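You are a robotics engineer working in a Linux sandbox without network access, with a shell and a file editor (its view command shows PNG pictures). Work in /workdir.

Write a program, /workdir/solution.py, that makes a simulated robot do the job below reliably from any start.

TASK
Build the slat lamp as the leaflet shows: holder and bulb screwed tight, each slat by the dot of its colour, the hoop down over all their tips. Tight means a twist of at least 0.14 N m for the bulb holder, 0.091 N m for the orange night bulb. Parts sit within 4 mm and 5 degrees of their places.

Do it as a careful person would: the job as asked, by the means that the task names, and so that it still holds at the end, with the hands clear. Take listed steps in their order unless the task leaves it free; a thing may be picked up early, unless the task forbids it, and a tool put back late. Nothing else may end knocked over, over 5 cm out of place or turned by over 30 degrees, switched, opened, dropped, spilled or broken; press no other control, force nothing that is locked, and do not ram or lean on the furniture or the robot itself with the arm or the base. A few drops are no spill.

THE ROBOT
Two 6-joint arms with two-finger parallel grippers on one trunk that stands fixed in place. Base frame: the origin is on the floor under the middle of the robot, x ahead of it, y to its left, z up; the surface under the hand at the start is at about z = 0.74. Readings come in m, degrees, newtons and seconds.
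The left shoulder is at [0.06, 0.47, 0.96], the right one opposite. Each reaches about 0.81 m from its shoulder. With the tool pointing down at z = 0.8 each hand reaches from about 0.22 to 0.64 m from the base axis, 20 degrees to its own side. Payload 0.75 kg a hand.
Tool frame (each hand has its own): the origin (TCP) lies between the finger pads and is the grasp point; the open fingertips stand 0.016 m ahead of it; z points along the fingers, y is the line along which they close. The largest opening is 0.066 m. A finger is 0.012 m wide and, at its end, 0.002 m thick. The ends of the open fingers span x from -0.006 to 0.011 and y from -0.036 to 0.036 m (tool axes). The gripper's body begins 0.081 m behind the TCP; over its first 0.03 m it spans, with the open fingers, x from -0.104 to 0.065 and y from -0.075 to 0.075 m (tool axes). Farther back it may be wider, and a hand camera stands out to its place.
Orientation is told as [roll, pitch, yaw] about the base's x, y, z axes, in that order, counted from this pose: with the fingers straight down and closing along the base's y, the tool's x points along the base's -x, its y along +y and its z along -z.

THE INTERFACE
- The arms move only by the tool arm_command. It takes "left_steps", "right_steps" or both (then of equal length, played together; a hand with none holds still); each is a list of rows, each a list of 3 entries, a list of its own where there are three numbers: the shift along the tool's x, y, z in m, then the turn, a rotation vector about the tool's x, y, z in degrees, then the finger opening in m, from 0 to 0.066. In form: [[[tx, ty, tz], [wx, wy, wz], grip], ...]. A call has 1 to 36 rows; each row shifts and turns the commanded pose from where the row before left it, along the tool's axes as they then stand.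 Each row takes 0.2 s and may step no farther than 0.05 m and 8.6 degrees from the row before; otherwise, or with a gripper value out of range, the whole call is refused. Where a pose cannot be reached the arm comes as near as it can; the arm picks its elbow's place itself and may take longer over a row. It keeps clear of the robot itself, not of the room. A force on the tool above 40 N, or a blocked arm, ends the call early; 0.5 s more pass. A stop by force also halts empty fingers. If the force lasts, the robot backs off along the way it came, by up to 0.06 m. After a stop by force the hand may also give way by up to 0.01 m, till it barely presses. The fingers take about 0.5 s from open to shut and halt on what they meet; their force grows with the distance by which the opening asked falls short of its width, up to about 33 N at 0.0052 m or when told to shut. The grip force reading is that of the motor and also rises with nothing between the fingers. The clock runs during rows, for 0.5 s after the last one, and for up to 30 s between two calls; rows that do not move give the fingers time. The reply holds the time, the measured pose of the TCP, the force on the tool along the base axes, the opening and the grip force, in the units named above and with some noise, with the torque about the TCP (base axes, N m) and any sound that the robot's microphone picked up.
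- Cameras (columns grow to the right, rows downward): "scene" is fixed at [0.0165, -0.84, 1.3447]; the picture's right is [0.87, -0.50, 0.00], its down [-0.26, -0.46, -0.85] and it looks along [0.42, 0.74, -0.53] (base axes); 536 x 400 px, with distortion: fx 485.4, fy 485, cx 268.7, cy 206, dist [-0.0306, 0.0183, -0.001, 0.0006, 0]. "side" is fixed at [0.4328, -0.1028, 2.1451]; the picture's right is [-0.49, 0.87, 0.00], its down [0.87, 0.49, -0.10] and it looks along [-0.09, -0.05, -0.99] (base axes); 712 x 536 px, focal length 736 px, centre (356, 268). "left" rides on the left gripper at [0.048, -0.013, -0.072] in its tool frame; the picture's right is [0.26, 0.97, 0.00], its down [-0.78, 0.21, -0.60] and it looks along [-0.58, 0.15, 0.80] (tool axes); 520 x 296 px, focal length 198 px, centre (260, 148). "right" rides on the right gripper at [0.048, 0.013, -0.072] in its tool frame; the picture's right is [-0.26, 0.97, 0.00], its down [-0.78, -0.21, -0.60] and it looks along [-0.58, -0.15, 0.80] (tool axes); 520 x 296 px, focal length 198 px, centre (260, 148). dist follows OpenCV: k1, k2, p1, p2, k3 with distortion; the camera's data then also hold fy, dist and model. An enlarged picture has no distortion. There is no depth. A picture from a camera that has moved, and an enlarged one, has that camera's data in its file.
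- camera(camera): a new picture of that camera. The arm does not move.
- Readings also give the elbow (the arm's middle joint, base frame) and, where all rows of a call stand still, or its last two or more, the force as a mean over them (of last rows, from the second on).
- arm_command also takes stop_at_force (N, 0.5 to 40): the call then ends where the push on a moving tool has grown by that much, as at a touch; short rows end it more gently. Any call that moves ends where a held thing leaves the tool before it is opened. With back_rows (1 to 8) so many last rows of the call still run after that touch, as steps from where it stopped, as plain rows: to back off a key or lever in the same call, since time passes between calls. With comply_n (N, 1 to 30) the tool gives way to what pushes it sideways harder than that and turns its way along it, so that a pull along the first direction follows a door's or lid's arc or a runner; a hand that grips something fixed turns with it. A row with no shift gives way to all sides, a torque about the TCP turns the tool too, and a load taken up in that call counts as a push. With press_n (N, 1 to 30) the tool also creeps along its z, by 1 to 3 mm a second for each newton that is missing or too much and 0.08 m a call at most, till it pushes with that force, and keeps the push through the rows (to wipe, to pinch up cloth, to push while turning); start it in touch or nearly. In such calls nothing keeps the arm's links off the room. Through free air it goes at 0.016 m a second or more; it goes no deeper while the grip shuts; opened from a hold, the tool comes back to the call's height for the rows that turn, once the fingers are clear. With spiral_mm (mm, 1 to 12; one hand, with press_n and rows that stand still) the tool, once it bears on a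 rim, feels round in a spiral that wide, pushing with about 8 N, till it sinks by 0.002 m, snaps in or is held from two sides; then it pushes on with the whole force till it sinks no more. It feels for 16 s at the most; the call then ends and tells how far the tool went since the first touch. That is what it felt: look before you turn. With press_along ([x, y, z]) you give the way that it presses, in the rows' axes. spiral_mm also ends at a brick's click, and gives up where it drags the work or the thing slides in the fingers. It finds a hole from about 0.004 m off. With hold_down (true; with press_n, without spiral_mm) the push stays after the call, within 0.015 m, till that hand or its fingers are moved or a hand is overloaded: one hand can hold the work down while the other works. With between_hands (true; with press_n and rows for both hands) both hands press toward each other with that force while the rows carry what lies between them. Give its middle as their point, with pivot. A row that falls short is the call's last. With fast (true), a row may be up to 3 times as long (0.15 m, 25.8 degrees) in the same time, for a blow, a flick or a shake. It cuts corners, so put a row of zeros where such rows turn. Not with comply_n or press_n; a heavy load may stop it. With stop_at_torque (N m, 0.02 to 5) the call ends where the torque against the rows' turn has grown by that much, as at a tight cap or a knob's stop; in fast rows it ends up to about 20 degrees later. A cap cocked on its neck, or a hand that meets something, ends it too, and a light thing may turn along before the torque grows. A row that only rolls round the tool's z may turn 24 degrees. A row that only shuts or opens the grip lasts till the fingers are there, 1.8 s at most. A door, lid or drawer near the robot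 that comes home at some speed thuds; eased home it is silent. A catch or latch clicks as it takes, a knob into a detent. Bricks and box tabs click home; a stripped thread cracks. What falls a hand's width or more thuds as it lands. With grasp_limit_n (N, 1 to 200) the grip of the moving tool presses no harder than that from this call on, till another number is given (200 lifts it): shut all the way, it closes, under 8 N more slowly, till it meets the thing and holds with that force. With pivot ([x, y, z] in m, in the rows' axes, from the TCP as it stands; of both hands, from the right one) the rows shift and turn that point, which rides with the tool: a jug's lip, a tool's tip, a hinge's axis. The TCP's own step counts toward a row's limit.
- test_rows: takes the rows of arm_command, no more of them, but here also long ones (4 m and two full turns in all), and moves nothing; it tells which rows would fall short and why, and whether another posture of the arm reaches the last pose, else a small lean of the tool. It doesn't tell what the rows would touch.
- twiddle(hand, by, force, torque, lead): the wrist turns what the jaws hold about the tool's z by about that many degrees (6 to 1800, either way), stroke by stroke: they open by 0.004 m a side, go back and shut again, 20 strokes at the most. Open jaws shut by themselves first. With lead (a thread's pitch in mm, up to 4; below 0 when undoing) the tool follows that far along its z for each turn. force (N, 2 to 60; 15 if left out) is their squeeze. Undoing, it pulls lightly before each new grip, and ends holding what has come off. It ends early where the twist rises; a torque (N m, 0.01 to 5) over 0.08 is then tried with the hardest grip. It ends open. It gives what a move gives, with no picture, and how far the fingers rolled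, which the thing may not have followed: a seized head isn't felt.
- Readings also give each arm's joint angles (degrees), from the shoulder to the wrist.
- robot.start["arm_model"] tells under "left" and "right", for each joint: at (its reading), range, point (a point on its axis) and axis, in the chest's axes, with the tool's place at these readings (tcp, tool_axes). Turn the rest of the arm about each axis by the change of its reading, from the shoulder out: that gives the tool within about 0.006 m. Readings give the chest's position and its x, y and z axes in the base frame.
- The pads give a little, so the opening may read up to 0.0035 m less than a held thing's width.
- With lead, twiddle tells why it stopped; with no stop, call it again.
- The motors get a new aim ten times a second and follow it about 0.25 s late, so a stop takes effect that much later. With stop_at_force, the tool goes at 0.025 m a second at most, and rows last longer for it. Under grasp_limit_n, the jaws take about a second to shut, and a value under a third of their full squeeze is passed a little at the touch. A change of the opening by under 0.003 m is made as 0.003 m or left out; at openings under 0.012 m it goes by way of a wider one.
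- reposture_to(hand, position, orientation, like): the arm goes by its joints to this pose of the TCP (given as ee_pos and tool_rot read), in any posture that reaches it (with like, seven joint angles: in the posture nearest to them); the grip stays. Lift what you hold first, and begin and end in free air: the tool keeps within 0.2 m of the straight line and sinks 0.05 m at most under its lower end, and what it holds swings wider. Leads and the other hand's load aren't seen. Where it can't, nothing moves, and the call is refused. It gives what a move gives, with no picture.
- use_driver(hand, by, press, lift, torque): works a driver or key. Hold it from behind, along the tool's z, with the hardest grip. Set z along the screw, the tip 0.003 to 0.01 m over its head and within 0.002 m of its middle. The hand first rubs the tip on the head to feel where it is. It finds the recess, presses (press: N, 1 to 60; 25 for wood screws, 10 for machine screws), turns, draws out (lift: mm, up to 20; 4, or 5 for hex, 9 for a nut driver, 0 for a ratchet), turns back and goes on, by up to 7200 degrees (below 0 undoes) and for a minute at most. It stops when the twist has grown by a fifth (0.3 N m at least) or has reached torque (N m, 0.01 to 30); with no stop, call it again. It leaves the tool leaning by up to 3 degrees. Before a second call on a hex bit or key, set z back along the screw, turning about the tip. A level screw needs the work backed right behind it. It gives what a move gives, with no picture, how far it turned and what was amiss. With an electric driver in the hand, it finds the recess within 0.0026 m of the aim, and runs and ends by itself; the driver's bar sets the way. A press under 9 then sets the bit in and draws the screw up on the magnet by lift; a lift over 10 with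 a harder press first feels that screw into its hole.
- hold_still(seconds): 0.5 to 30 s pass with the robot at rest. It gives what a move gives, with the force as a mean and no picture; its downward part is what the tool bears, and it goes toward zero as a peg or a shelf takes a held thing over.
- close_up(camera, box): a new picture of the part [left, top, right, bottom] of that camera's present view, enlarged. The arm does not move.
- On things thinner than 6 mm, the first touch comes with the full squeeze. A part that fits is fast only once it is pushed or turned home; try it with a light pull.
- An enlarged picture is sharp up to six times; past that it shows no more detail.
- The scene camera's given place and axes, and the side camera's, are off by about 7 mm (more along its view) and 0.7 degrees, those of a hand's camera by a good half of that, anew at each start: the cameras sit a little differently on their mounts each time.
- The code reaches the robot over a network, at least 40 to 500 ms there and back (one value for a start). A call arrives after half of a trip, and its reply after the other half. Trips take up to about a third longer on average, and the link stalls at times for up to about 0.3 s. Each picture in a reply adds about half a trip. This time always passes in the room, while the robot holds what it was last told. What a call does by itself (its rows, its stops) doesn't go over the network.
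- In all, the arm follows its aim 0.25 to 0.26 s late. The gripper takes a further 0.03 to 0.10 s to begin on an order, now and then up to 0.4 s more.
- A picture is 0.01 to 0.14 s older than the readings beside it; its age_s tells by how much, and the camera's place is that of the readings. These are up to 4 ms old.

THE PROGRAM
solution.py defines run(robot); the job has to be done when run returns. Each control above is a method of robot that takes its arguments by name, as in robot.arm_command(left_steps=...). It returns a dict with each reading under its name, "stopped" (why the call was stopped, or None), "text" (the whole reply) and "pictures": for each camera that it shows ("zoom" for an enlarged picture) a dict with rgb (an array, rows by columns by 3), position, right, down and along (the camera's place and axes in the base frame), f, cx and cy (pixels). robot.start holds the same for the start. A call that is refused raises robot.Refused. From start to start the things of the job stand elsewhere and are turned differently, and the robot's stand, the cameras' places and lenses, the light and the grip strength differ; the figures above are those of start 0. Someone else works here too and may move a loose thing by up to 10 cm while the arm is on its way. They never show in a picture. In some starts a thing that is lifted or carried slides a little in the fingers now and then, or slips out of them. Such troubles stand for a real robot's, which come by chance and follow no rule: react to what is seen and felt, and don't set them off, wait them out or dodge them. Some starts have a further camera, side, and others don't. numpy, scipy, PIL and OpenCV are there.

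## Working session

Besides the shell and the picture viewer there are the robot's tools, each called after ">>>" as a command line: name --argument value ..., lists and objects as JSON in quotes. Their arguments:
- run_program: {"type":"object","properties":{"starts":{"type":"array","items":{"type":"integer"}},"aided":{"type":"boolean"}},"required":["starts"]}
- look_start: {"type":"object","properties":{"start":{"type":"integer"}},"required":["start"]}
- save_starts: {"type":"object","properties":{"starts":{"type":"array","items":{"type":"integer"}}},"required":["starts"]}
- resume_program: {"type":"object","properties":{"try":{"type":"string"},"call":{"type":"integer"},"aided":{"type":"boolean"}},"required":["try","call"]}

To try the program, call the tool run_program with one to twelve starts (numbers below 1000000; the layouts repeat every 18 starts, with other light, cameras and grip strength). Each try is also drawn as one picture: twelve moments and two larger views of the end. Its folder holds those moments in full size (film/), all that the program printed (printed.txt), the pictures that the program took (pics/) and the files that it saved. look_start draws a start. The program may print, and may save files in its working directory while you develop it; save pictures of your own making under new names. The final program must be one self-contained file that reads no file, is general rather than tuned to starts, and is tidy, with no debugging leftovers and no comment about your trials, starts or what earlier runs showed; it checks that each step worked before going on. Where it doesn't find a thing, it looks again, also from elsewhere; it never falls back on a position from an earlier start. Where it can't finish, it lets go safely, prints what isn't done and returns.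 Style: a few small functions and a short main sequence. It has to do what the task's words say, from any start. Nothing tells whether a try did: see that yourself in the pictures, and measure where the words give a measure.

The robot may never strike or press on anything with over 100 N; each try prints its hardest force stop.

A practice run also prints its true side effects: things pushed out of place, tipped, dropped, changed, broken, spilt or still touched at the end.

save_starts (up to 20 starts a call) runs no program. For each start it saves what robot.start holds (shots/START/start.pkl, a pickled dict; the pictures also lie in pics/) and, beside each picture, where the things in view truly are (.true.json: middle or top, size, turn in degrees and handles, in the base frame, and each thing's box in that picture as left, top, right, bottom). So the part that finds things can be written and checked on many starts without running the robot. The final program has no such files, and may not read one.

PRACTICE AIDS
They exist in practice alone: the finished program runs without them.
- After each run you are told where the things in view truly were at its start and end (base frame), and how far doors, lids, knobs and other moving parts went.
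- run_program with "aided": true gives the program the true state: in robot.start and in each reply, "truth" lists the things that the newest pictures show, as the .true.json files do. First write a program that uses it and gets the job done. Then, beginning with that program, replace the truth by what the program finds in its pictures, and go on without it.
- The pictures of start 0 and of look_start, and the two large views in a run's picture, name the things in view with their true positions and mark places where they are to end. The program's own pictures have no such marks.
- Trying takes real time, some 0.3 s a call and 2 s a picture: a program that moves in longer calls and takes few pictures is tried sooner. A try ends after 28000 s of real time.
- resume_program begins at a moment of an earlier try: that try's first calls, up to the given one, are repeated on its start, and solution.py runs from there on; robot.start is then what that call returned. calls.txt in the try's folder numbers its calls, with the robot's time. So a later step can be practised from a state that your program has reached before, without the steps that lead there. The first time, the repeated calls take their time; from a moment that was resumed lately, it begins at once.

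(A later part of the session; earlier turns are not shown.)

>>> run_program --starts '[1006,1007,1009,301,311,290,296,306,331,333]' --aided true

```text
start 1006: the program ran to its end; ended at 881 s after 379 calls; force stops 0; side effects: none; picture: runs/046_start1006/film.png
truly, at the start (base frame, m): shade slat middle [0.324, -0.345, 0.813], turned -90.0 degrees; shade slat middle [0.278, -0.035, 0.813], turned -90.0 degrees; shade slat middle [0.416, -0.345, 0.813], turned -90.0 degrees; shade slat middle [0.462, -0.035, 0.813], turned -90.0 degrees; shade slat middle [0.37, -0.035, 0.813], turned -90.0 degrees; shade slat middle [0.462, -0.345, 0.813], turned -90.0 degrees; shade slat middle [0.508, -0.035, 0.813], turned -90.0 degrees; shade slat middle [0.278, -0.345, 0.813], turned -90.0 degrees; shade slat middle [0.508, -0.345, 0.813], turned -90.0 degrees; shade slat middle [0.416, -0.035, 0.813], turned -90.0 degrees; shade slat middle [0.324, -0.035, 0.813], turned -90.0 degrees; shade slat middle [0.37, -0.345, 0.813], turned -90.0 degrees; grooved hoop middle [0.357, 0.082, 0.758], turned -43.0 degrees; bulb holder middle [0.324, -0.563, 0.766], turned 9.0 degrees; orange night bulb middle [0.435, -0.393, 0.763], turned -101.0 degrees; slotted lamp base middle [0.405, -0.19, 0.771], turned -90.0 degrees
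truly, at the end (base frame, m): shade slat middle [0.323, -0.345, 0.813], turned -90.0 degrees; shade slat middle [0.277, -0.035, 0.813], turned -90.0 degrees; shade slat middle [0.415, -0.345, 0.813], turned -90.0 degrees; shade slat middle [0.461, -0.035, 0.813], turned -90.0 degrees; shade slat middle [0.369, -0.035, 0.813], turned -90.0 degrees; shade slat middle [0.461, -0.345, 0.813], turned -90.0 degrees; shade slat middle [0.507, -0.035, 0.813], turned -90.0 degrees; shade slat middle [0.277, -0.345, 0.813], turned -90.0 degrees; shade slat middle [0.507, -0.345, 0.813], turned -90.0 degrees; shade slat middle [0.415, -0.035, 0.813], turned -90.0 degrees; shade slat middle [0.323, -0.035, 0.813], turned -90.0 degrees; shade slat middle [0.369, -0.345, 0.813], turned -90.0 degrees; grooved hoop middle [0.357, 0.082, 0.758], turned -43.0 degrees; bulb holder middle [0.405, -0.19, 0.8], turned 1.0 degrees; orange night bulb middle [0.405, -0.19, 0.832], turned 75.0 degrees; slotted lamp base middle [0.405, -0.19, 0.771], turned -90.0 degrees
The lamp is built. 379

start 1007: the program ran to its end; ended at 934 s after 398 calls; force stops 0; side effects: none; picture: runs/046_start1007/film.png
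truly, at the start (base frame, m): shade slat middle [0.324, -0.295, 0.813], turned -90.0 degrees; shade slat middle [0.278, 0.015, 0.813], turned -90.0 degrees; shade slat middle [0.416, -0.295, 0.813], turned -90.0 degrees; shade slat middle [0.462, 0.015, 0.813], turned -90.0 degrees; shade slat middle [0.37, 0.015, 0.813], turned -90.0 degrees; shade slat middle [0.462, -0.295, 0.813], turned -90.0 degrees; shade slat middle [0.508, 0.015, 0.813], turned -90.0 degrees; shade slat middle [0.278, -0.295, 0.813], turned -90.0 degrees; shade slat middle [0.508, -0.295, 0.813], turned -90.0 degrees; shade slat middle [0.416, 0.015, 0.813], turned -90.0 degrees; shade slat middle [0.324, 0.015, 0.813], turned -90.0 degrees; shade slat middle [0.37, -0.295, 0.813], turned -90.0 degrees; grooved hoop middle [0.344, 0.173, 0.758], turned -89.0 degrees; bulb holder middle [0.379, -0.346, 0.766], turned -107.0 degrees; orange night bulb middle [0.396, -0.452, 0.763], turned -116.0 degrees; slotted lamp base middle [0.405, -0.14, 0.771], turned -90.0 degrees
truly, at the end (base frame, m): shade slat middle [0.323, -0.295, 0.813], turned -90.0 degrees; shade slat middle [0.277, 0.015, 0.813], turned -90.0 degrees; shade slat middle [0.415, -0.295, 0.813], turned -90.0 degrees; shade slat middle [0.461, 0.015, 0.813], turned -90.0 degrees; shade slat middle [0.369, 0.015, 0.813], turned -90.0 degrees; shade slat middle [0.461, -0.295, 0.813], turned -90.0 degrees; shade slat middle [0.507, 0.015, 0.813], turned -90.0 degrees; shade slat middle [0.277, -0.295, 0.813], turned -90.0 degrees; shade slat middle [0.507, -0.295, 0.813], turned -90.0 degrees; shade slat middle [0.415, 0.015, 0.813], turned -90.0 degrees; shade slat middle [0.323, 0.015, 0.813], turned -90.0 degrees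; shade slat middle [0.369, -0.295, 0.813], turned -90.0 degrees; grooved hoop middle [0.344, 0.173, 0.758], turned -90.0 degrees; bulb holder middle [0.405, -0.14, 0.8], turned -43.0 degrees; orange night bulb middle [0.405, -0.14, 0.832], turned 77.0 degrees; slotted lamp base middle [0.405, -0.14, 0.771], turned -91.0 degrees
The lamp is built. 398

start 1009: the program ran to its end; ended at 933 s after 425 calls; force stops 0; side effects: none; picture: runs/046_start1009/film.png
truly, at the start (base frame, m): shade slat middle [0.324, -0.295, 0.813], turned -90.0 degrees; shade slat middle [0.278, 0.015, 0.813], turned -90.0 degrees; shade slat middle [0.416, -0.295, 0.813], turned -90.0 degrees; shade slat middle [0.462, 0.015, 0.813], turned -90.0 degrees; shade slat middle [0.37, 0.015, 0.813], turned -90.0 degrees; shade slat middle [0.462, -0.295, 0.813], turned -90.0 degrees; shade slat middle [0.508, 0.015, 0.813], turned -90.0 degrees; shade slat middle [0.278, -0.295, 0.813], turned -90.0 degrees; shade slat middle [0.508, -0.295, 0.813], turned -90.0 degrees; shade slat middle [0.416, 0.015, 0.813], turned -90.0 degrees; shade slat middle [0.324, 0.015, 0.813], turned -90.0 degrees; shade slat middle [0.37, -0.295, 0.813], turned -90.0 degrees; grooved hoop middle [0.394, 0.231, 0.758], turned -36.0 degrees; bulb holder middle [0.307, -0.352, 0.766], turned 23.0 degrees; orange night bulb middle [0.447, -0.474, 0.763], turned -120.0 degrees; slotted lamp base middle [0.405, -0.14, 0.771], turned -90.0 degrees
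truly, at the end (base frame, m): shade slat middle [0.323, -0.295, 0.813], turned -90.0 degrees; shade slat middle [0.277, 0.015, 0.813], turned -90.0 degrees; shade slat middle [0.415, -0.295, 0.813], turned -90.0 degrees; shade slat middle [0.461, 0.015, 0.813], turned -90.0 degrees; shade slat middle [0.369, 0.015, 0.813], turned -90.0 degrees; shade slat middle [0.461, -0.295, 0.813], turned -90.0 degrees; shade slat middle [0.507, 0.015, 0.813], turned -90.0 degrees; shade slat middle [0.277, -0.295, 0.813], turned -90.0 degrees; shade slat middle [0.507, -0.295, 0.813], turned -90.0 degrees; shade slat middle [0.415, 0.015, 0.813], turned -90.0 degrees; shade slat middle [0.323, 0.015, 0.813], turned -90.0 degrees; shade slat middle [0.369, -0.295, 0.813], turned -90.0 degrees; grooved hoop middle [0.394, 0.231, 0.758], turned -36.0 degrees; bulb holder middle [0.405, -0.14, 0.8], turned 135.0 degrees; orange night bulb middle [0.405, -0.14, 0.832], turned 78.0 degrees; slotted lamp base middle [0.405, -0.14, 0.771], turned -90.0 degrees
The lamp is built. 425

start 301: the program ran to its end; ended at 804 s after 354 calls; force stops 0; side effects: none; picture: runs/046_start301/film.png
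truly, at the start (base frame, m): shade slat middle [0.324, -0.245, 0.813], turned -90.0 degrees; shade slat middle [0.278, 0.065, 0.813], turned -90.0 degrees; shade slat middle [0.416, -0.245, 0.813], turned -90.0 degrees; shade slat middle [0.462, 0.065, 0.813], turned -90.0 degrees; shade slat middle [0.37, 0.065, 0.813], turned -90.0 degrees; shade slat middle [0.462, -0.245, 0.813], turned -90.0 degrees; shade slat middle [0.508, 0.065, 0.813], turned -90.0 degrees; shade slat middle [0.278, -0.245, 0.813], turned -90.0 degrees; shade slat middle [0.508, -0.245, 0.813], turned -90.0 degrees; shade slat middle [0.416, 0.065, 0.813], turned -90.0 degrees; shade slat middle [0.324, 0.065, 0.813], turned -90.0 degrees; shade slat middle [0.37, -0.245, 0.813], turned -90.0 degrees; grooved hoop middle [0.416, 0.165, 0.758], turned -94.0 degrees; bulb holder middle [0.386, -0.34, 0.766], turned 173.0 degrees; orange night bulb middle [0.493, -0.379, 0.763], turned -11.0 degrees; slotted lamp base middle [0.405, -0.09, 0.771], turned -90.0 degrees
truly, at the end (base frame, m): shade slat middle [0.323, -0.245, 0.813], turned -90.0 degrees; shade slat middle [0.277, 0.065, 0.813], turned -90.0 degrees; shade slat middle [0.415, -0.245, 0.813], turned -90.0 degrees; shade slat middle [0.461, 0.065, 0.813], turned -90.0 degrees; shade slat middle [0.369, 0.065, 0.813], turned -90.0 degrees; shade slat middle [0.461, -0.245, 0.813], turned -90.0 degrees; shade slat middle [0.507, 0.065, 0.813], turned -90.0 degrees; shade slat middle [0.277, -0.245, 0.813], turned -90.0 degrees; shade slat middle [0.507, -0.245, 0.813], turned -90.0 degrees; shade slat middle [0.415, 0.065, 0.813], turned -90.0 degrees; shade slat middle [0.323, 0.065, 0.813], turned -90.0 degrees; shade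 slat middle [0.369, -0.245, 0.813], turned -90.0 degrees; grooved hoop middle [0.416, 0.165, 0.758], turned -94.0 degrees; bulb holder middle [0.405, -0.09, 0.8], turned -38.0 degrees; orange night bulb middle [0.405, -0.09, 0.832], turned 67.0 degrees
The lamp is built. 354

start 311: the program ran to its end; ended at 748 s after 372 calls; force stops 0; side effects: none; picture: runs/046_start311/film.png
truly, at the start (base frame, m): shade slat middle [0.424, -0.345, 0.813], turned -90.0 degrees; shade slat middle [0.378, -0.035, 0.813], turned -90.0 degrees; shade slat middle [0.516, -0.345, 0.813], turned -90.0 degrees; shade slat middle [0.562, -0.035, 0.813], turned -90.0 degrees; shade slat middle [0.47, -0.035, 0.813], turned -90.0 degrees; shade slat middle [0.562, -0.345, 0.813], turned -90.0 degrees; shade slat middle [0.608, -0.035, 0.813], turned -90.0 degrees; shade slat middle [0.378, -0.345, 0.813], turned -90.0 degrees; shade slat middle [0.608, -0.345, 0.813], turned -90.0 degrees; shade slat middle [0.516, -0.035, 0.813], turned -90.0 degrees; shade slat middle [0.424, -0.035, 0.813], turned -90.0 degrees; shade slat middle [0.47, -0.345, 0.813], turned -90.0 degrees; grooved hoop middle [0.533, 0.185, 0.758], turned 121.0 degrees; bulb holder middle [0.483, -0.513, 0.766], turned 177.0 degrees; orange night bulb middle [0.576, -0.458, 0.763], turned 96.0 degrees; slotted lamp base middle [0.505, -0.19, 0.771], turned -90.0 degrees
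truly, at the end (base frame, m): shade slat middle [0.423, -0.345, 0.813], turned -90.0 degrees; shade slat middle [0.377, -0.035, 0.813], turned -90.0 degrees; shade slat middle [0.515, -0.345, 0.813], turned -90.0 degrees; shade slat middle [0.561, -0.035, 0.813], turned -90.0 degrees; shade slat middle [0.469, -0.035, 0.813], turned -90.0 degrees; shade slat middle [0.561, -0.345, 0.813], turned -90.0 degrees; shade slat middle [0.607, -0.035, 0.813], turned -90.0 degrees; shade slat middle [0.377, -0.345, 0.813], turned -90.0 degrees; shade slat middle [0.607, -0.345, 0.813], turned -90.0 degrees; shade slat middle [0.515, -0.035, 0.813], turned -90.0 degrees; shade slat middle [0.423, -0.035, 0.813], turned -90.0 degrees; shade slat middle [0.469, -0.345, 0.813], turned -90.0 degrees; grooved hoop middle [0.533, 0.185, 0.758], turned 121.0 degrees; bulb holder middle [0.505, -0.19, 0.8], turned 150.0 degrees; orange night bulb middle [0.505, -0.19, 0.832], turned 44.0 degrees
The lamp is built. 372

start 290: the program ran to its end; ended at 799 s after 357 calls; force stops 0; side effects: none; picture: runs/046_start290/film.png
truly, at the start (base frame, m): shade slat middle [0.324, -0.295, 0.813], turned -90.0 degrees; shade slat middle [0.278, 0.015, 0.813], turned -90.0 degrees; shade slat middle [0.416, -0.295, 0.813], turned -90.0 degrees; shade slat middle [0.462, 0.015, 0.813], turned -90.0 degrees; shade slat middle [0.37, 0.015, 0.813], turned -90.0 degrees; shade slat middle [0.462, -0.295, 0.813], turned -90.0 degrees; shade slat middle [0.508, 0.015, 0.813], turned -90.0 degrees; shade slat middle [0.278, -0.295, 0.813], turned -90.0 degrees; shade slat middle [0.508, -0.295, 0.813], turned -90.0 degrees; shade slat middle [0.416, 0.015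, 0.813], turned -90.0 degrees; shade slat middle [0.324, 0.015, 0.813], turned -90.0 degrees; shade slat middle [0.37, -0.295, 0.813], turned -90.0 degrees; grooved hoop middle [0.414, 0.126, 0.758], turned 60.0 degrees; bulb holder middle [0.359, -0.503, 0.766], turned -145.0 degrees; orange night bulb middle [0.453, -0.369, 0.763], turned -1.0 degrees; slotted lamp base middle [0.405, -0.14, 0.771], turned -90.0 degrees
truly, at the end (base frame, m): shade slat middle [0.323, -0.295, 0.813], turned -90.0 degrees; shade slat middle [0.277, 0.015, 0.813], turned -90.0 degrees; shade slat middle [0.415, -0.295, 0.813], turned -90.0 degrees; shade slat middle [0.461, 0.015, 0.813], turned -90.0 degrees; shade slat middle [0.369, 0.015, 0.813], turned -90.0 degrees; shade slat middle [0.461, -0.295, 0.813], turned -90.0 degrees; shade slat middle [0.507, 0.015, 0.813], turned -90.0 degrees; shade slat middle [0.277, -0.295, 0.813], turned -90.0 degrees; shade slat middle [0.507, -0.295, 0.813], turned -90.0 degrees; shade slat middle [0.415, 0.015, 0.813], turned -90.0 degrees; shade slat middle [0.323, 0.015, 0.813], turned -90.0 degrees; shade slat middle [0.369, -0.295, 0.813], turned -90.0 degrees; grooved hoop middle [0.414, 0.126, 0.758], turned 60.0 degrees; bulb holder middle [0.405, -0.14, 0.8], turned -29.0 degrees; orange night bulb middle [0.405, -0.14, 0.832], turned 72.0 degrees; slotted lamp base middle [0.405, -0.14, 0.771], turned -91.0 degrees
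The lamp is built. 357

start 296: the program ran to its end; ended at 714 s after 361 calls; force stops 0; side effects: none; picture: runs/046_start296/film.png
truly, at the start (base frame, m): shade slat middle [0.324, -0.195, 0.813], turned -90.0 degrees; shade slat middle [0.278, 0.115, 0.813], turned -90.0 degrees; shade slat middle [0.416, -0.195, 0.813], turned -90.0 degrees; shade slat middle [0.462, 0.115, 0.813], turned -90.0 degrees; shade slat middle [0.37, 0.115, 0.813], turned -90.0 degrees; shade slat middle [0.462, -0.195, 0.813], turned -90.0 degrees; shade slat middle [0.508, 0.115, 0.813], turned -90.0 degrees; shade slat middle [0.278, -0.195, 0.813], turned -90.0 degrees; shade slat middle [0.508, -0.195, 0.813], turned -90.0 degrees; shade slat middle [0.416, 0.115, 0.813], turned -90.0 degrees; shade slat middle [0.324, 0.115, 0.813], turned -90.0 degrees; shade slat middle [0.37, -0.195, 0.813], turned -90.0 degrees; grooved hoop middle [0.377, 0.267, 0.758], turned -79.0 degrees; bulb holder middle [0.403, -0.249, 0.766], turned 61.0 degrees; orange night bulb middle [0.438, -0.413, 0.763], turned -140.0 degrees; slotted lamp base middle [0.405, -0.04, 0.771], turned -90.0 degrees
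truly, at the end (base frame, m): shade slat middle [0.323, -0.195, 0.813], turned -90.0 degrees; shade slat middle [0.277, 0.115, 0.813], turned -90.0 degrees; shade slat middle [0.415, -0.195, 0.813], turned -90.0 degrees; shade slat middle [0.461, 0.115, 0.813], turned -90.0 degrees; shade slat middle [0.369, 0.115, 0.813], turned -90.0 degrees; shade slat middle [0.461, -0.195, 0.813], turned -90.0 degrees; shade slat middle [0.507, 0.115, 0.813], turned -90.0 degrees; shade slat middle [0.277, -0.195, 0.813], turned -90.0 degrees; shade slat middle [0.507, -0.195, 0.813], turned -90.0 degrees; shade slat middle [0.415, 0.115, 0.813], turned -90.0 degrees; shade slat middle [0.323, 0.115, 0.813], turned -90.0 degrees; shade slat middle [0.369, -0.195, 0.813], turned -90.0 degrees; grooved hoop middle [0.377, 0.267, 0.758], turned -79.0 degrees; bulb holder middle [0.405, -0.04, 0.8], turned -30.0 degrees; orange night bulb middle [0.405, -0.04, 0.832], turned -54.0 degrees
The lamp is built. 361

start 306: the program ran to its end; ended at 806 s after 364 calls; force stops 0; side effects: none; picture: runs/046_start306/film.png
truly, at the start (base frame, m): shade slat middle [0.324, -0.295, 0.813], turned -90.0 degrees; shade slat middle [0.278, 0.015, 0.813], turned -90.0 degrees; shade slat middle [0.416, -0.295, 0.813], turned -90.0 degrees; shade slat middle [0.462, 0.015, 0.813], turned -90.0 degrees; shade slat middle [0.37, 0.015, 0.813], turned -90.0 degrees; shade slat middle [0.462, -0.295, 0.813], turned -90.0 degrees; shade slat middle [0.508, 0.015, 0.813], turned -90.0 degrees; shade slat middle [0.278, -0.295, 0.813], turned -90.0 degrees; shade slat middle [0.508, -0.295, 0.813], turned -90.0 degrees; shade slat middle [0.416, 0.015, 0.813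], turned -90.0 degrees; shade slat middle [0.324, 0.015, 0.813], turned -90.0 degrees; shade slat middle [0.37, -0.295, 0.813], turned -90.0 degrees; grooved hoop middle [0.355, 0.157, 0.758], turned -81.0 degrees; bulb holder middle [0.311, -0.384, 0.766], turned 48.0 degrees; orange night bulb middle [0.421, -0.479, 0.763], turned 46.0 degrees; slotted lamp base middle [0.405, -0.14, 0.771], turned -90.0 degrees
truly, at the end (base frame, m): shade slat middle [0.323, -0.295, 0.813], turned -90.0 degrees; shade slat middle [0.277, 0.015, 0.813], turned -90.0 degrees; shade slat middle [0.415, -0.295, 0.813], turned -90.0 degrees; shade slat middle [0.461, 0.015, 0.813], turned -90.0 degrees; shade slat middle [0.369, 0.015, 0.813], turned -90.0 degrees; shade slat middle [0.461, -0.295, 0.813], turned -90.0 degrees; shade slat middle [0.507, 0.015, 0.813], turned -90.0 degrees; shade slat middle [0.277, -0.295, 0.813], turned -90.0 degrees; shade slat middle [0.507, -0.295, 0.813], turned -90.0 degrees; shade slat middle [0.415, 0.015, 0.813], turned -90.0 degrees; shade slat middle [0.323, 0.015, 0.813], turned -90.0 degrees; shade slat middle [0.369, -0.295, 0.813], turned -90.0 degrees; grooved hoop middle [0.355, 0.157, 0.758], turned -81.0 degrees; bulb holder middle [0.405, -0.14, 0.8], turned -9.0 degrees; orange night bulb middle [0.405, -0.14, 0.832], turned 76.0 degrees; slotted lamp base middle [0.405, -0.14, 0.771], turned -91.0 degrees
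The lamp is built. 364

start 331: the program ran to its end; ended at 794 s after 351 calls; force stops 0; side effects: none; picture: runs/046_start331/film.png
truly, at the start (base frame, m): shade slat middle [0.324, -0.195, 0.813], turned -90.0 degrees; shade slat middle [0.278, 0.115, 0.813], turned -90.0 degrees; shade slat middle [0.416, -0.195, 0.813], turned -90.0 degrees; shade slat middle [0.462, 0.115, 0.813], turned -90.0 degrees; shade slat middle [0.37, 0.115, 0.813], turned -90.0 degrees; shade slat middle [0.462, -0.195, 0.813], turned -90.0 degrees; shade slat middle [0.508, 0.115, 0.813], turned -90.0 degrees; shade slat middle [0.278, -0.195, 0.813], turned -90.0 degrees; shade slat middle [0.508, -0.195, 0.813], turned -90.0 degrees; shade slat middle [0.416, 0.115, 0.813], turned -90.0 degrees; shade slat middle [0.324, 0.115, 0.813], turned -90.0 degrees; shade slat middle [0.37, -0.195, 0.813], turned -90.0 degrees; grooved hoop middle [0.38, 0.221, 0.758], turned 167.0 degrees; bulb holder middle [0.376, -0.287, 0.766], turned 123.0 degrees; orange night bulb middle [0.439, -0.309, 0.763], turned 139.0 degrees; slotted lamp base middle [0.405, -0.04, 0.771], turned -90.0 degrees
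truly, at the end (base frame, m): shade slat middle [0.323, -0.195, 0.813], turned -90.0 degrees; shade slat middle [0.277, 0.115, 0.813], turned -90.0 degrees; shade slat middle [0.415, -0.195, 0.813], turned -90.0 degrees; shade slat middle [0.461, 0.115, 0.813], turned -90.0 degrees; shade slat middle [0.369, 0.115, 0.813], turned -90.0 degrees; shade slat middle [0.461, -0.195, 0.813], turned -90.0 degrees; shade slat middle [0.507, 0.115, 0.813], turned -90.0 degrees; shade slat middle [0.277, -0.195, 0.813], turned -90.0 degrees; shade slat middle [0.507, -0.195, 0.813], turned -90.0 degrees; shade slat middle [0.415, 0.115, 0.813], turned -90.0 degrees; shade slat middle [0.323, 0.115, 0.813], turned -90.0 degrees; shade slat middle [0.369, -0.195, 0.813], turned -90.0 degrees; grooved hoop middle [0.38, 0.221, 0.758], turned 167.0 degrees; bulb holder middle [0.405, -0.04, 0.8], turned 147.0 degrees; orange night bulb middle [0.405, -0.04, 0.832], turned -122.0 degrees
The lamp is built. 351

start 333: the program ran to its end; ended at 771 s after 362 calls; force stops 0; side effects: none; picture: runs/046_start333/film.png
truly, at the start (base frame, m): shade slat middle [0.374, -0.345, 0.813], turned -90.0 degrees; shade slat middle [0.328, -0.035, 0.813], turned -90.0 degrees; shade slat middle [0.466, -0.345, 0.813], turned -90.0 degrees; shade slat middle [0.512, -0.035, 0.813], turned -90.0 degrees; shade slat middle [0.42, -0.035, 0.813], turned -90.0 degrees; shade slat middle [0.512, -0.345, 0.813], turned -90.0 degrees; shade slat middle [0.558, -0.035, 0.813], turned -90.0 degrees; shade slat middle [0.328, -0.345, 0.813], turned -90.0 degrees; shade slat middle [0.558, -0.345, 0.813], turned -90.0 degrees; shade slat middle [0.466, -0.035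, 0.813], turned -90.0 degrees; shade slat middle [0.374, -0.035, 0.813], turned -90.0 degrees; shade slat middle [0.42, -0.345, 0.813], turned -90.0 degrees; grooved hoop middle [0.466, 0.109, 0.758], turned -131.0 degrees; bulb holder middle [0.405, -0.53, 0.766], turned -112.0 degrees; orange night bulb middle [0.549, -0.601, 0.752], turned 110.0 degrees; slotted lamp base middle [0.455, -0.19, 0.771], turned -90.0 degrees
truly, at the end (base frame, m): shade slat middle [0.373, -0.345, 0.813], turned -90.0 degrees; shade slat middle [0.327, -0.035, 0.813], turned -90.0 degrees; shade slat middle [0.465, -0.345, 0.813], turned -90.0 degrees; shade slat middle [0.511, -0.035, 0.813], turned -90.0 degrees; shade slat middle [0.419, -0.035, 0.813], turned -90.0 degrees; shade slat middle [0.511, -0.345, 0.813], turned -90.0 degrees; shade slat middle [0.557, -0.035, 0.813], turned -90.0 degrees; shade slat middle [0.327, -0.345, 0.813], turned -90.0 degrees; shade slat middle [0.557, -0.345, 0.813], turned -90.0 degrees; shade slat middle [0.465, -0.035, 0.813], turned -90.0 degrees; shade slat middle [0.373, -0.035, 0.813], turned -90.0 degrees; shade slat middle [0.419, -0.345, 0.813], turned -90.0 degrees; grooved hoop middle [0.466, 0.109, 0.758], turned -131.0 degrees; bulb holder middle [0.455, -0.19, 0.8], turned 150.0 degrees; orange night bulb middle [0.455, -0.19, 0.832], turned -83.0 degrees; slotted lamp base middle [0.455, -0.19, 0.771], turned -91.0 degrees
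The lamp is built. 362
```

```bash
cd /workdir && for d in runs/046_*; do echo "== ${d:5}" $(grep -o 'locate [a-z]*\| patch\|exam@' $d/trace.txt | tr -d '\n' | sed 's/locate /|/g;s/ patch/P/g;s/exam@/e/g') ; grep -o '\[\(twist\|slip\)[^]]*\] \]\|Mishap: [^.]*' $d/trace.txt | tr '\n' ' '; echo; done
```

```text
== 046_start1006 |hoopPe|bulbPe|holderPe
[twist 1092 g22 dw-0.7 dp1.5 [0.17 0.26 0.43] ] [twist 540 g18 dw0.0 dp0.4 [0.22] ] 
== 046_start1007 |hoopPe|bulbPe|holderPeePPe
[twist 1092 g25 dw0.4 dp2.1 [0.19 0.26 0.33] ] [twist 540 g19 dw0.0 dp0.5 [0.20] ] 
== 046_start1009 |hoopPe|bulbPe|holderPeePee|holderPe
Mishap: the holder is not where it was [twist 1092 g26 dw0.4 dp1.7 [0.15 0.32 0.54] ] [twist 552 g20 dw-0.7 dp0.9 [0.18 0.28] ] 
== 046_start290 |hoopPe|bulbPe|holderPe
[twist 1092 g22 dw-0.6 dp0.8 [0.16 0.27 0.31] ] [twist 564 g17 dw-0.9 dp2.5 [0.12 0.19 0.22] ] 
== 046_start296 |hoopPe|bulbPe|holderPe
[twist 1092 g28 dw0.4 dp2.0 [0.08 0.26 0.43] ] [twist 540 g18 dw0.0 dp0.7 [0.22] ] 
== 046_start301 |hoopPe|bulbPe|holderPe
[twist 1080 g21 dw0.0 dp0.5 [0.12 0.28] ] [twist 564 g21 dw-0.8 dp0.8 [0.18 0.19 0.23] ] 
== 046_start306 |hoopPe|bulbPe|holderPe
[twist 1080 g27 dw0.0 dp0.8 [0.19 0.29] ] [twist 552 g16 dw-0.6 dp2.4 [0.16 0.23] ] 
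== 046_start311 |hoopPe|bulbPe|holderPe
[twist 1092 g25 dw0.0 dp1.3 [0.17 0.23 0.49] ] [twist 552 g19 dw0.5 dp2.5 [0.16 0.33] ] 
== 046_start331 |hoopPe|bulbPe|holderPe
[twist 1092 g27 dw0.3 dp0.9 [0.18 0.23 0.48] ] [twist 552 g15 dw-0.3 dp1.3 [0.18 0.27] ] 
== 046_start333 |hoopPe|bulbPe|holderPe
[twist 1092 g24 dw-0.4 dp1.3 [0.17 0.22 0.34] ] [twist 564 g17 dw-0.6 dp1.9 [0.06 0.19 0.30] ] 
```

```bash
cd /workdir && ls && wc -l src/*.py && cat src/80_build.py
```

```text
__pycache__
dev
m.png
mk.sh
mont.py
pics
runs
shots
solution.py
src
start0
summ.py
  198 src/10_head.py
  197 src/20_arm.py
  136 src/25_room.py
   78 src/30_lamp.py
  188 src/40_sight.py
  161 src/50_moves.py
  155 src/60_look.py
  237 src/65_find.py
  164 src/70_handle.py
  183 src/80_build.py
 1697 total
# ---------------------------------------------------------------- the steps of the job

def resting_places(room, thing):
    """Frames in which the thing can be laid on the mat clear of all else, to be taken anew."""
    frames = np.concatenate([resting(thing, spot, 12) for spot in free_spots(room)])
    if thing.name == "hoop":
        frames = np.concatenate([likenesses("hoop", frame)[::2] for frame in frames])
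    return frames[[room.gap(thing, frame) > 8 * MM for frame in frames]]


def next_move(room, thing, home):
    """The move that takes a part toward its home on the lamp; its target is given in the lamp's frame."""
    target, things = room.lamp @ home, room.things()
    if giver := next((arm for arm in room.arms if arm.load), None):
        move = plan_handover(giver, giver.other, target, [other for other in things if other is not thing])
    else:
        move = plan_move(room.arms, thing, target, things)
        if thing.name != "slat" and move.cost > 25:
            move = plan_move(room.arms, thing, target, things, resting_places(room, thing))
        elif move.cost > (99 if thing.upright else 25):
            move = plan_pickup(room.arms, thing, things)
    if move.cost == np.inf:
        thing.tries, thing.in_doubt = thing.tries + 1, True
        raise Trouble(f"the {thing.name} cannot be reached")
    if move.target is None:
        return move
    arrives = np.linalg.norm((move.target - target)[:3, 3]) < MM
    return move._replace(target=inverse(room.lamp) @ move.target, entry=KINDS[thing.name].entry * arrives)


def hand_over(room, slat, home):
    giver, move = slat.move.arm, next_move(room, slat, home)
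    travel(room, giver, move.source @ inverse(giver.hold))
    take(room, slat, move)


def bring(room, thing, home):
    """Moves a part to its home on the lamp, going on from wherever it is."""
    for share in (0.9, 0.8, 0.9, 1, 1, 1, 1):
        if all(arm.load is None for arm in room.arms):
            if thing.in_doubt:
                find_again(room, thing)
            thing.on_lamp = sits_at(room, thing, home, share)
            if thing.on_lamp:
                return
            take(room, thing, next_move(room, thing, home))
        if thing.tries >= 9:
            set_down(room, thing.move.arm)
        elif thing.move.target is None:
            hand_over(room, thing, home)
        else:
            put(room, thing)
    raise Trouble(f"the {thing.name} does not stay in its place")


def wind(arm, readings, twist):
    """Rolls the wrist through one stroke in small steps, and tells what ended it early, if anything did.

    That is a "twist" of clearly more than the one asked, or a "slip" of the fingers off the part.
    """
    width = arm.read("width")
    for _ in range(22):
        arm.follow([arm.goal + np.array([0, 0, 0, 0, 0, 12]) * DEG], rest=2)
        readings.append(arm.read("wrist_torque")[2])
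        limit = min(np.median(readings + [0.05] * 3), 0.08) + twist + 0.08
        if arm.read("width") < width - 1.4 * MM:
            return "slip"
        if readings[-1] > limit:
            arm.send([arm.command])
            if arm.read("wrist_torque")[2] > limit - 0.04:
                return "twist"
    return None


def screw(room, thing, thread):
    """Turns a part down its thread until it is tight. A harder grip has to confirm a slip or an early stop."""
    tools = pose(place(room.lamp, Z * (thread.seat + thing.size[2] - 3 * MM)), downward(np.arange(72) * 5 * DEG))
    arm = max(room.arms, key=lambda arm: arm.reaches(shifted(tools, 40 * MM * Z)).any())
    tool = tools[abs(arm.solve(tools)[:, 5] + 130 * DEG).argmin()]
    arm.opening = opening = thing.size[0] + 13 * MM
    travel(room, arm, shifted(tool, 40 * MM * Z))
    room.move_lamp(see_lamp(room, arm))
    tool[:2, 3] = room.lamp[:2, 3]
    descend(arm, tool, (28, 14, 6))
    readings, stop, squeeze = [], None, thread.squeeze
    for _ in range(9):
        if arm.grip(0, grasp_limit_n=squeeze) < thing.size[0] - 4 * MM:
            thing.in_doubt = True
            raise Trouble(f"the {thing.name} is not on its thread")
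        stop_before, stop = stop, wind(arm, readings, thread.twist)
        arm.grip(opening)
        due = len(readings) * 12 * DEG > 0.85 * thread.angle
        if (stop and stop_before) or (stop == "twist" and due):
            arm.rise(35 * MM)
            thing.frame = room.lamp @ pose(thread.seat * Z)
            return
        squeeze += 6 * (due or stop is not None)
        arm.follow(arm.goal - np.outer(np.arange(1, 13) / 12, [0, 0, 0, 0, 0, arm.goal[5] + 130 * DEG]))
        arm.steer(tool)
    raise Trouble(f"the {thing.name} does not get tight")


def choose_slat(room, slot):
    """The slat for this slot that leaves the best ones for the later slots of its colour."""
    free = [part for part in room.parts if part.colour == room.dot_colours[slot] and not part.on_lamp]
    things, costs = room.things(), []
    for later in SLOT_ORDER[SLOT_ORDER.index(slot):]:
        target = room.lamp @ slot_frame(later)
        if room.dot_colours[later] == room.dot_colours[slot]:
            costs.append([min(plan_move(room.arms, slat, target, things).cost, 70 - 10 * len(costs)) for slat in free])
        things = things + [Thing("slat", target, SLAT)]
    return free[linear_sum_assignment(np.square(costs))[1][0]]


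def find_base(room):
    for arm in room.arms:
        arm.rise(5 * MM)
    first = find_lamp(room)
    calibrate(room, first, loose=True)
    calibrate(room, first.other, loose=False)
    read_dots(room, first)


def find_parts(room):
    """Finds the slats, then each loose part, beginning the search at the side of the base where it belongs."""
    find_slats(room)
    loose = ("hoop", "brown", 0, 0.3), ("bulb", "orange", 0.04, -0.3), ("holder", "cream", -0.04, -0.3)
    for name, colour, x, y in loose:
        room.parts.append(Thing(name, room.board @ pose([x, y, MAT_Z - DISC_Z]), KINDS[name].size, colour))
        locate(room, room.parts[-1])


def screw_in(room, name):
    bring(room, room.part(name), pose(THREADS[name].start * Z))
    screw(room, room.part(name), THREADS[name])


def put_in_slat(room, slot):
    if slot not in room.chosen:
        room.chosen[slot] = choose_slat(room, slot)
    bring(room, room.chosen[slot], slot_frame(slot))


def put_on_hoop(room):
    bring(room, room.part("hoop"), pose(HOOP_HEIGHT * Z))


def withdraw(room):
    for arm in room.arms:
        if arm.load is not None:
            set_down(room, arm)
        park(room, arm)


def persist(room, step, *arguments):
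    """Runs a step, and again after each mishap, until it has worked. It puts up with but few hard knocks."""
    setbacks = 0
    while setbacks < 24:
        try:
            if setbacks:
                draw_back(room)
            return step(room, *arguments)
        except Trouble as trouble:
            print(f"Mishap: {trouble}.")
            setbacks += 5 if "force" in str(trouble) else 1
    raise DeadEnd("the same step keeps failing")


def run(robot):
    room = Room(robot)
    to_do = [("find the base", find_base), ("find the parts", find_parts),
             ("screw in the holder", screw_in, "holder"), ("screw in the bulb", screw_in, "bulb"),
             *((f"put in slat {count}", put_in_slat, slot) for count, slot in enumerate(SLOT_ORDER, 1)),
             ("put on the hoop", put_on_hoop), ("clear the hands", withdraw)]
    try:
        while to_do:
            persist(room, *to_do[0][1:])
            del to_do[0]
        print("The lamp is built.")
    except DeadEnd as reason:
        print(f"Giving up, as {reason}. Not done: {', '.join(step[0] for step in to_do)}.")
        with suppress(DeadEnd):
            persist(room, withdraw)
```

```bash
cd /workdir && cat src/70_handle.py && cat mk.sh && ls runs | tail -30
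```

```text
# ---------------------------------------------------------------- taking and putting

def descend(arm, tool, heights, away=Z):
    """Brings the open fingers down to a frame by way of some heights over it, and tells whether they got there."""
    for height in heights:
        arm.settle()
        arm.slide(shifted(tool, height * MM * away))
    return any(arm.steer(tool) @ away < limit * MM for limit in (1.5, 2, 3))


def take(room, thing, move):
    """Grips a thing, after a last look at it, and lifts it or takes it over from the other hand."""
    arm, giver = move.arm, move.arm.other
    arm.opening, thing.tries, thing.in_doubt = move.grasp.opening, thing.tries + 1, True
    if giver.load is None:
        thing.frame = move.source
    tool = thing.frame @ move.grasp.tool
    away = -tool[:3, 2] if giver.load or thing.name == "slat" and not thing.upright else Z
    travel(room, arm, shifted(tool, LIFT * away))
    views = [look(room, arm, padded(thing.corners, (14 if giver.load else 8) * MM), thing)]
    if giver.load:
        there = fit_part(views, thing, pose(thing.middle), sizes(3, 3, 3, 3, 3, 3), 16) > CLEAR
    else:
        there = refit(thing, views, 4)
    if not there:
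        raise Trouble(f"the {thing.name} is not where it was")
    tool = thing.frame @ move.grasp.tool
    if giver.load:
        giver.hold = inverse(giver.tool()) @ thing.frame
    if not descend(arm, tool, (21, 12, 5), away):
        raise Trouble(f"the fingers met something over the {thing.name}")
    if thing.name == "slat" and abs(thing.frame[2, 1]) > 0.9:
        arm.steer(shifted(tool, -2.5 * MM * Z))  # it is only as high as the arm is unsure, so feel for what it lies on
    if not 0.85 * move.grasp.width - 1.5 * MM < arm.grip(0, grasp_limit_n=200) < 1.12 * move.grasp.width + 0.5 * MM:
        raise Trouble(f"the fingers missed the {thing.name}")
    off = inverse(arm.tool()) @ tool
    off = pose(off[:3, 3] * [1, 0, 1], about(1, rotvec(off[:3, :3])[1]))  # the pads centre it between them
    arm.load, arm.hold = thing, off @ inverse(move.grasp.tool)
    thing.move, thing.tries, thing.on_lamp = move, 0, False
    if giver.load:
        let_go(giver, WIDE / 2, -giver.tool()[:3, 2])
    else:
        arm.rise()


def measure_load(room, arm, watched):
    """Finds how the thing sits in the fingers: with this hand's camera or, if watched, with the other hand's."""
    thing, watcher, views, tools = arm.load, arm.other, [], []
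    if watched:
        points = np.r_[place(thing.frame, FOOT), [thing.middle]] if thing.name == "slat" else thing.corners
        way, freedom = thing.frame[:3, 1], sizes(3, 2, 3, 1.5, 3, 1.5)
        for _ in range(2):
            views.append(look_from(room, [watcher], points, thing, lambda ways: 5 * (1 - abs(ways @ way))))
            tools.append(arm.tool())
            views[-1].frame = room.lamp @ inverse(see_lamp(room, watcher)) @ views[-1].frame
            way = unit(np.cross(views[-1].frame[:3, 3] - thing.middle, Z))
        park(room, watcher)
        for view, crept in zip(views, arm.tool() @ inverse(np.array(tools))):
            view.frame, view.hiding = crept @ view.frame, place_balls(crept, view.hiding)
    else:
        points = thing.corners[::2] if thing.name == "slat" else thing.corners
        views.append(look(room, arm, padded(points, 16 * MM), thing))
        freedom = sizes(1.5, 0.4, 1.5, 0.6, 2.5, 0.6)
    pads, shape = arm.tool() @ pose(np.array([3, 0, 9]) * MM), Thing(thing.name, thing.frame, thing.size)
    for widening, guesses, needed in ((1, 8, CLEAR + 0.15), (np.array([2.5, 1, 2.5, 1.5, 3, 1.5]), 24, CLEAR)):
        if fit_part(views, shape, pads, freedom * widening, guesses) > needed:
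            arm.hold = inverse(arm.tool()) @ shape.frame
            return
    raise Trouble(f"the {thing.name} does not show clearly in the fingers")


def staging(room, arm, target):
    """Where to wait with the load beside its target, and whether the hand's own camera sees enough of it there."""
    sideways = np.array([0, 20, -20, 35, -35]) * MM
    frames = shifted(target, LIFT * Z + sideways[:, None] * target[:3, 1])
    tools = frames @ inverse(arm.hold)
    hiding = room.hiding(arm.load, [arm.other])
    seen = np.array([sees(arm, tool, place(frame, FOOT), hiding).all() if arm.load.name == "slat"
                     else arm.load.name == "holder" for tool, frame in zip(tools, frames)])
    room_left = np.minimum(gaps(arm, arm.solve(tools), room.obstacles(arm), arm.balls()), 11 * MM)
    best = np.argmax(room_left + 5 * MM * seen - abs(sideways) / 50 - ~arm.reaches(tools))
    return tools[best], seen[best]


def lower(arm, target, entry):
    """Lines the load up over the rim of its place and brings it down until it bears on something.

    The first stretch sets every joint going the way that it will keep. Tells how far above the place the load stays.
    """
    for height in (12 * MM, 7.5 * MM):
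        arm.slide(shifted(target, (entry + height) * Z) @ inverse(arm.hold))
        arm.settle()
    off, free_sag, lag, push = (arm.load.frame - target)[:3, 3], arm.sag, 0, 0
    for _ in range(18):
        before = off[2]
        lining_up = before > entry + 4.5 * MM or (before > entry > 0 and np.linalg.norm(off[:2]) > 1.1 * MM)
        height = max(before - 2.5 * MM, entry + 1.5 * MM) + max(push, 0) if lining_up else max(before - 5 * MM, -2 * MM)
        off = arm.steer(shifted(target, height * Z), arm.hold) + height * Z
        lag, push = lag + off[2] - height, 0 if lining_up else push + off[2] - height
        if off[2] < MM or lag > 15 * MM or (push > min(2 * MM + off[2], 9 * MM) and before - off[2] < 1.5 * MM):
            break
    arm.settle()
    arm.sag = free_sag
    return off[2]


def let_go(arm, opening, away=Z):
    arm.load = None
    arm.grip(opening)
    arm.rise(LIFT, away)


def put(room, thing):
    """Sets a held thing down at its move's target and lets go, once it has gone all the way there."""
    arm, move, retries, thing.tries = thing.move.arm, thing.move, thing.tries, thing.tries + 1
    tool, seen = staging(room, arm, room.lamp @ move.target)
    travel(room, arm, tool)
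    if move.entry:
        room.move_lamp(see_lamp(room, arm))
    measure_load(room, arm, watched=move.entry > 0 and (not seen or retries % 3 > 0))
    feel_about = (retries > 2) * MM * heading(2.4 * retries)
    if lower(arm, shifted(room.lamp @ move.target, feel_about), move.entry) > max(0.55 * move.entry, 2.5 * MM):
        raise Trouble(f"the {thing.name} did not go all the way down")
    thing.frame, thing.tries = room.lamp @ move.target, 0
    thing.in_doubt = move.entry > 0 and thing.name in ("slat", "hoop")
    let_go(arm, move.grasp.opening)
    if thing.name == "slat" and move.entry:
        view = look(room, arm, padded(thing.corners, 8 * MM), thing)
        seen = fit_part([view], thing, thing.frame, sizes(1, 1, 2, 2, 2, 1), 4) > CLEAR
        thing.in_doubt = not (seen and sits_at(room, thing, move.target, 0.6))


def sits_at(room, thing, home, share):
    """Whether a thing is within a share of the 4 mm and 5 degrees that are allowed."""
    off = inverse(room.lamp @ home) @ thing.frame
    return np.linalg.norm(off[:3, 3]) < share * 4 * MM and off[2, 2] > np.cos(share * 5 * DEG)


def free_spots(room):
    spots = itertools.product((-0.11, -0.03, 0.05), (-0.31, -0.245, 0.245, 0.31), [MAT_Z - DISC_Z])
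    return place(room.board, np.array(list(spots)))


def set_down(room, arm):
    """Lets go of the load, as it is held, on the part of the mat with the most room."""
    thing = arm.load
    frames = shifted(thing.frame, free_spots(room) - np.r_[thing.middle[:2], thing.corners[:, 2].min()])
    costs = awkwardness(arm, frames @ inverse(arm.hold), arm.read("width"), room.obstacles(arm))
    frame = frames[np.argmin(np.minimum(costs, 99) + [0.2 / max(room.gap(thing, frame), MM) for frame in frames])]
    travel(room, arm, shifted(frame, LIFT * Z) @ inverse(arm.hold))
    lower(arm, frame, 0)
    thing.tries = 0
    let_go(arm, arm.read("width") + 12 * MM)


def draw_back(room):
    """Opens fingers that hold nothing and draws the hands back from what they are close to."""
    for arm in sorted(room.arms, key=lambda arm: arm.load is not None):
        if arm.load is None and arm.opening == 0:
            arm.grip(arm.read("width") + 10 * MM)
        if arm.reply.get("stopped") or gaps(arm, arm.joints[None], room.obstacles(arm), arm.balls()) < 15 * MM:
            arm.rise(20 * MM, -arm.tool()[:3, 2] if arm.other.load else Z)


#!/bin/sh
# usage: mk.sh [test files]  -> development build; mk.sh final -> plain build
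cd /workdir
if [ "$1" = final ]; then cat src/*.py > solution.py; else cat src/*.py dev/trace.py "$@" dev/rec.py > solution.py; fi
(cat src/*.py; echo "run=globals().get('run')"; cat dev/rec.py) > dev/lib.py
python3 -m py_compile solution.py
044_start304
044_start305
044_start306
044_start310
044_start311
044_start312
044_start314
044_start316
045_start1000
045_start1001
045_start1002
045_start1003
045_start1004
045_start1005
045_start1006
045_start1007
045_start1008
045_start1009
045_start1010
045_start1011
046_start1006
046_start1007
046_start1009
046_start290
046_start296
046_start301
046_start306
046_start311
046_start331
046_start333
```

```bash
cd /workdir && cat dev/sc.py; cat dev/sc2.py; python3 dev/sc2.py 046 2>&1 | head -80; grep -n "THREADS" -A4 src/10_head.py src/30_lamp.py | head -30
```

```text
import sys,pickle
from lib import *
np.set_printoptions(precision=2,suppress=True,linewidth=200)
def rp(d): return pose(d['right_ee_pos'],Rotation.from_euler('xyz',d['right_tool_rot'],degrees=True).as_matrix()@downward(0.0))
def series(path):
    start,log=pickle.load(open(path+'/log.pkl','rb'))
    sh=pose(np.add(start['chest position'],start['arm_model']['right']['point'][1]))
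    cmd=rp(start);rows=[]
    for i,(n,k,d) in enumerate(log):
        if isinstance(d,str) or 'right_steps' not in k: continue
        for t,w,g in k['right_steps']: cmd=cmd@pose(t,turn(np.array(w)*DEG))
        r=rp(d);lag=(joint_angles(sh,cmd)-joint_angles(sh,r))/DEG
        st=k['right_steps']
        kind='w' if len(st)==3 and abs(st[0][1][2])>5 and st[0][2]==0 else 'g' if 'grasp_limit_n' in k else 'c' if len(st)==1 and st[0][2]==0 else '-'
        rows.append((i+1,kind,lag,d['right_wrist_torque'],d['right_wrist_force'],d['right_width'],d['right_gripper_force'],r[:3,3],joint_angles(sh,r)[5]/DEG,d['stopped']))
        if d['stopped']: cmd=r
    return rows
if __name__=='__main__':
    rows=series(sys.argv[1]);a,b=map(int,sys.argv[2:4]);p0=None
    for i,kind,lag,T,F,w,g,p,q6,st in rows:
        if a<=i<=b:
            p0=p if p0 is None else p0
            print(i,kind,f'q6 {q6:6.1f} lag6 {lag[5]:5.2f} Tz {T[2]:5.2f} F',np.array(F),f'w {w*1e3:.1f} g {g:.0f} p',(p-p0)/MM,'STOP' if st else '')
from sc import *
import glob
for d in sorted(sum((glob.glob(f'../runs/{r}_*') for r in sys.argv[1:]),[])):
    rows=series(d);strokes=[];cur=None
    for r in rows:
        if r[1]=='g': cur=[r];strokes.append(cur)
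        elif r[1] in 'wc' and cur: cur.append(r)
        else: cur=None
    strokes=[s for s in strokes if len(s)>1 and s[1][1]=='w']
    o=[]
    for s in strokes:
        w=np.array([r[5] for r in s])/MM;p=np.array([r[7] for r in s])/MM
        o.append(f'{w[0]:.1f}:{w[0]-w.min():.1f}/{np.linalg.norm((p-p[0])[:,:2],axis=1).max():.1f}')
    print(d[-12:],' '.join(o))
src/10_head.py:33:THREADS = {"holder": Thread(6.5 * MM, 0, 1080 * DEG, 0.14, 20),
src/10_head.py-34-           "bulb": Thread(24.6 * MM, 21 * MM, 550 * DEG, 0.091, 14)}
src/10_head.py-35-SLAT_COLOURS = ("red", "yellow", "green", "blue")
src/10_head.py-36-HUES = {"red": (1, 0.5), "yellow": (0.3, 2.2), "green": (-0.55, 0.85), "blue": (-0.35, -0.2),  # as hue() gives them
src/10_head.py-37-        "cream": (0.07, 0.22), "orange": (0.36, 0.9), "brown": (0.35, 0.33)}
```

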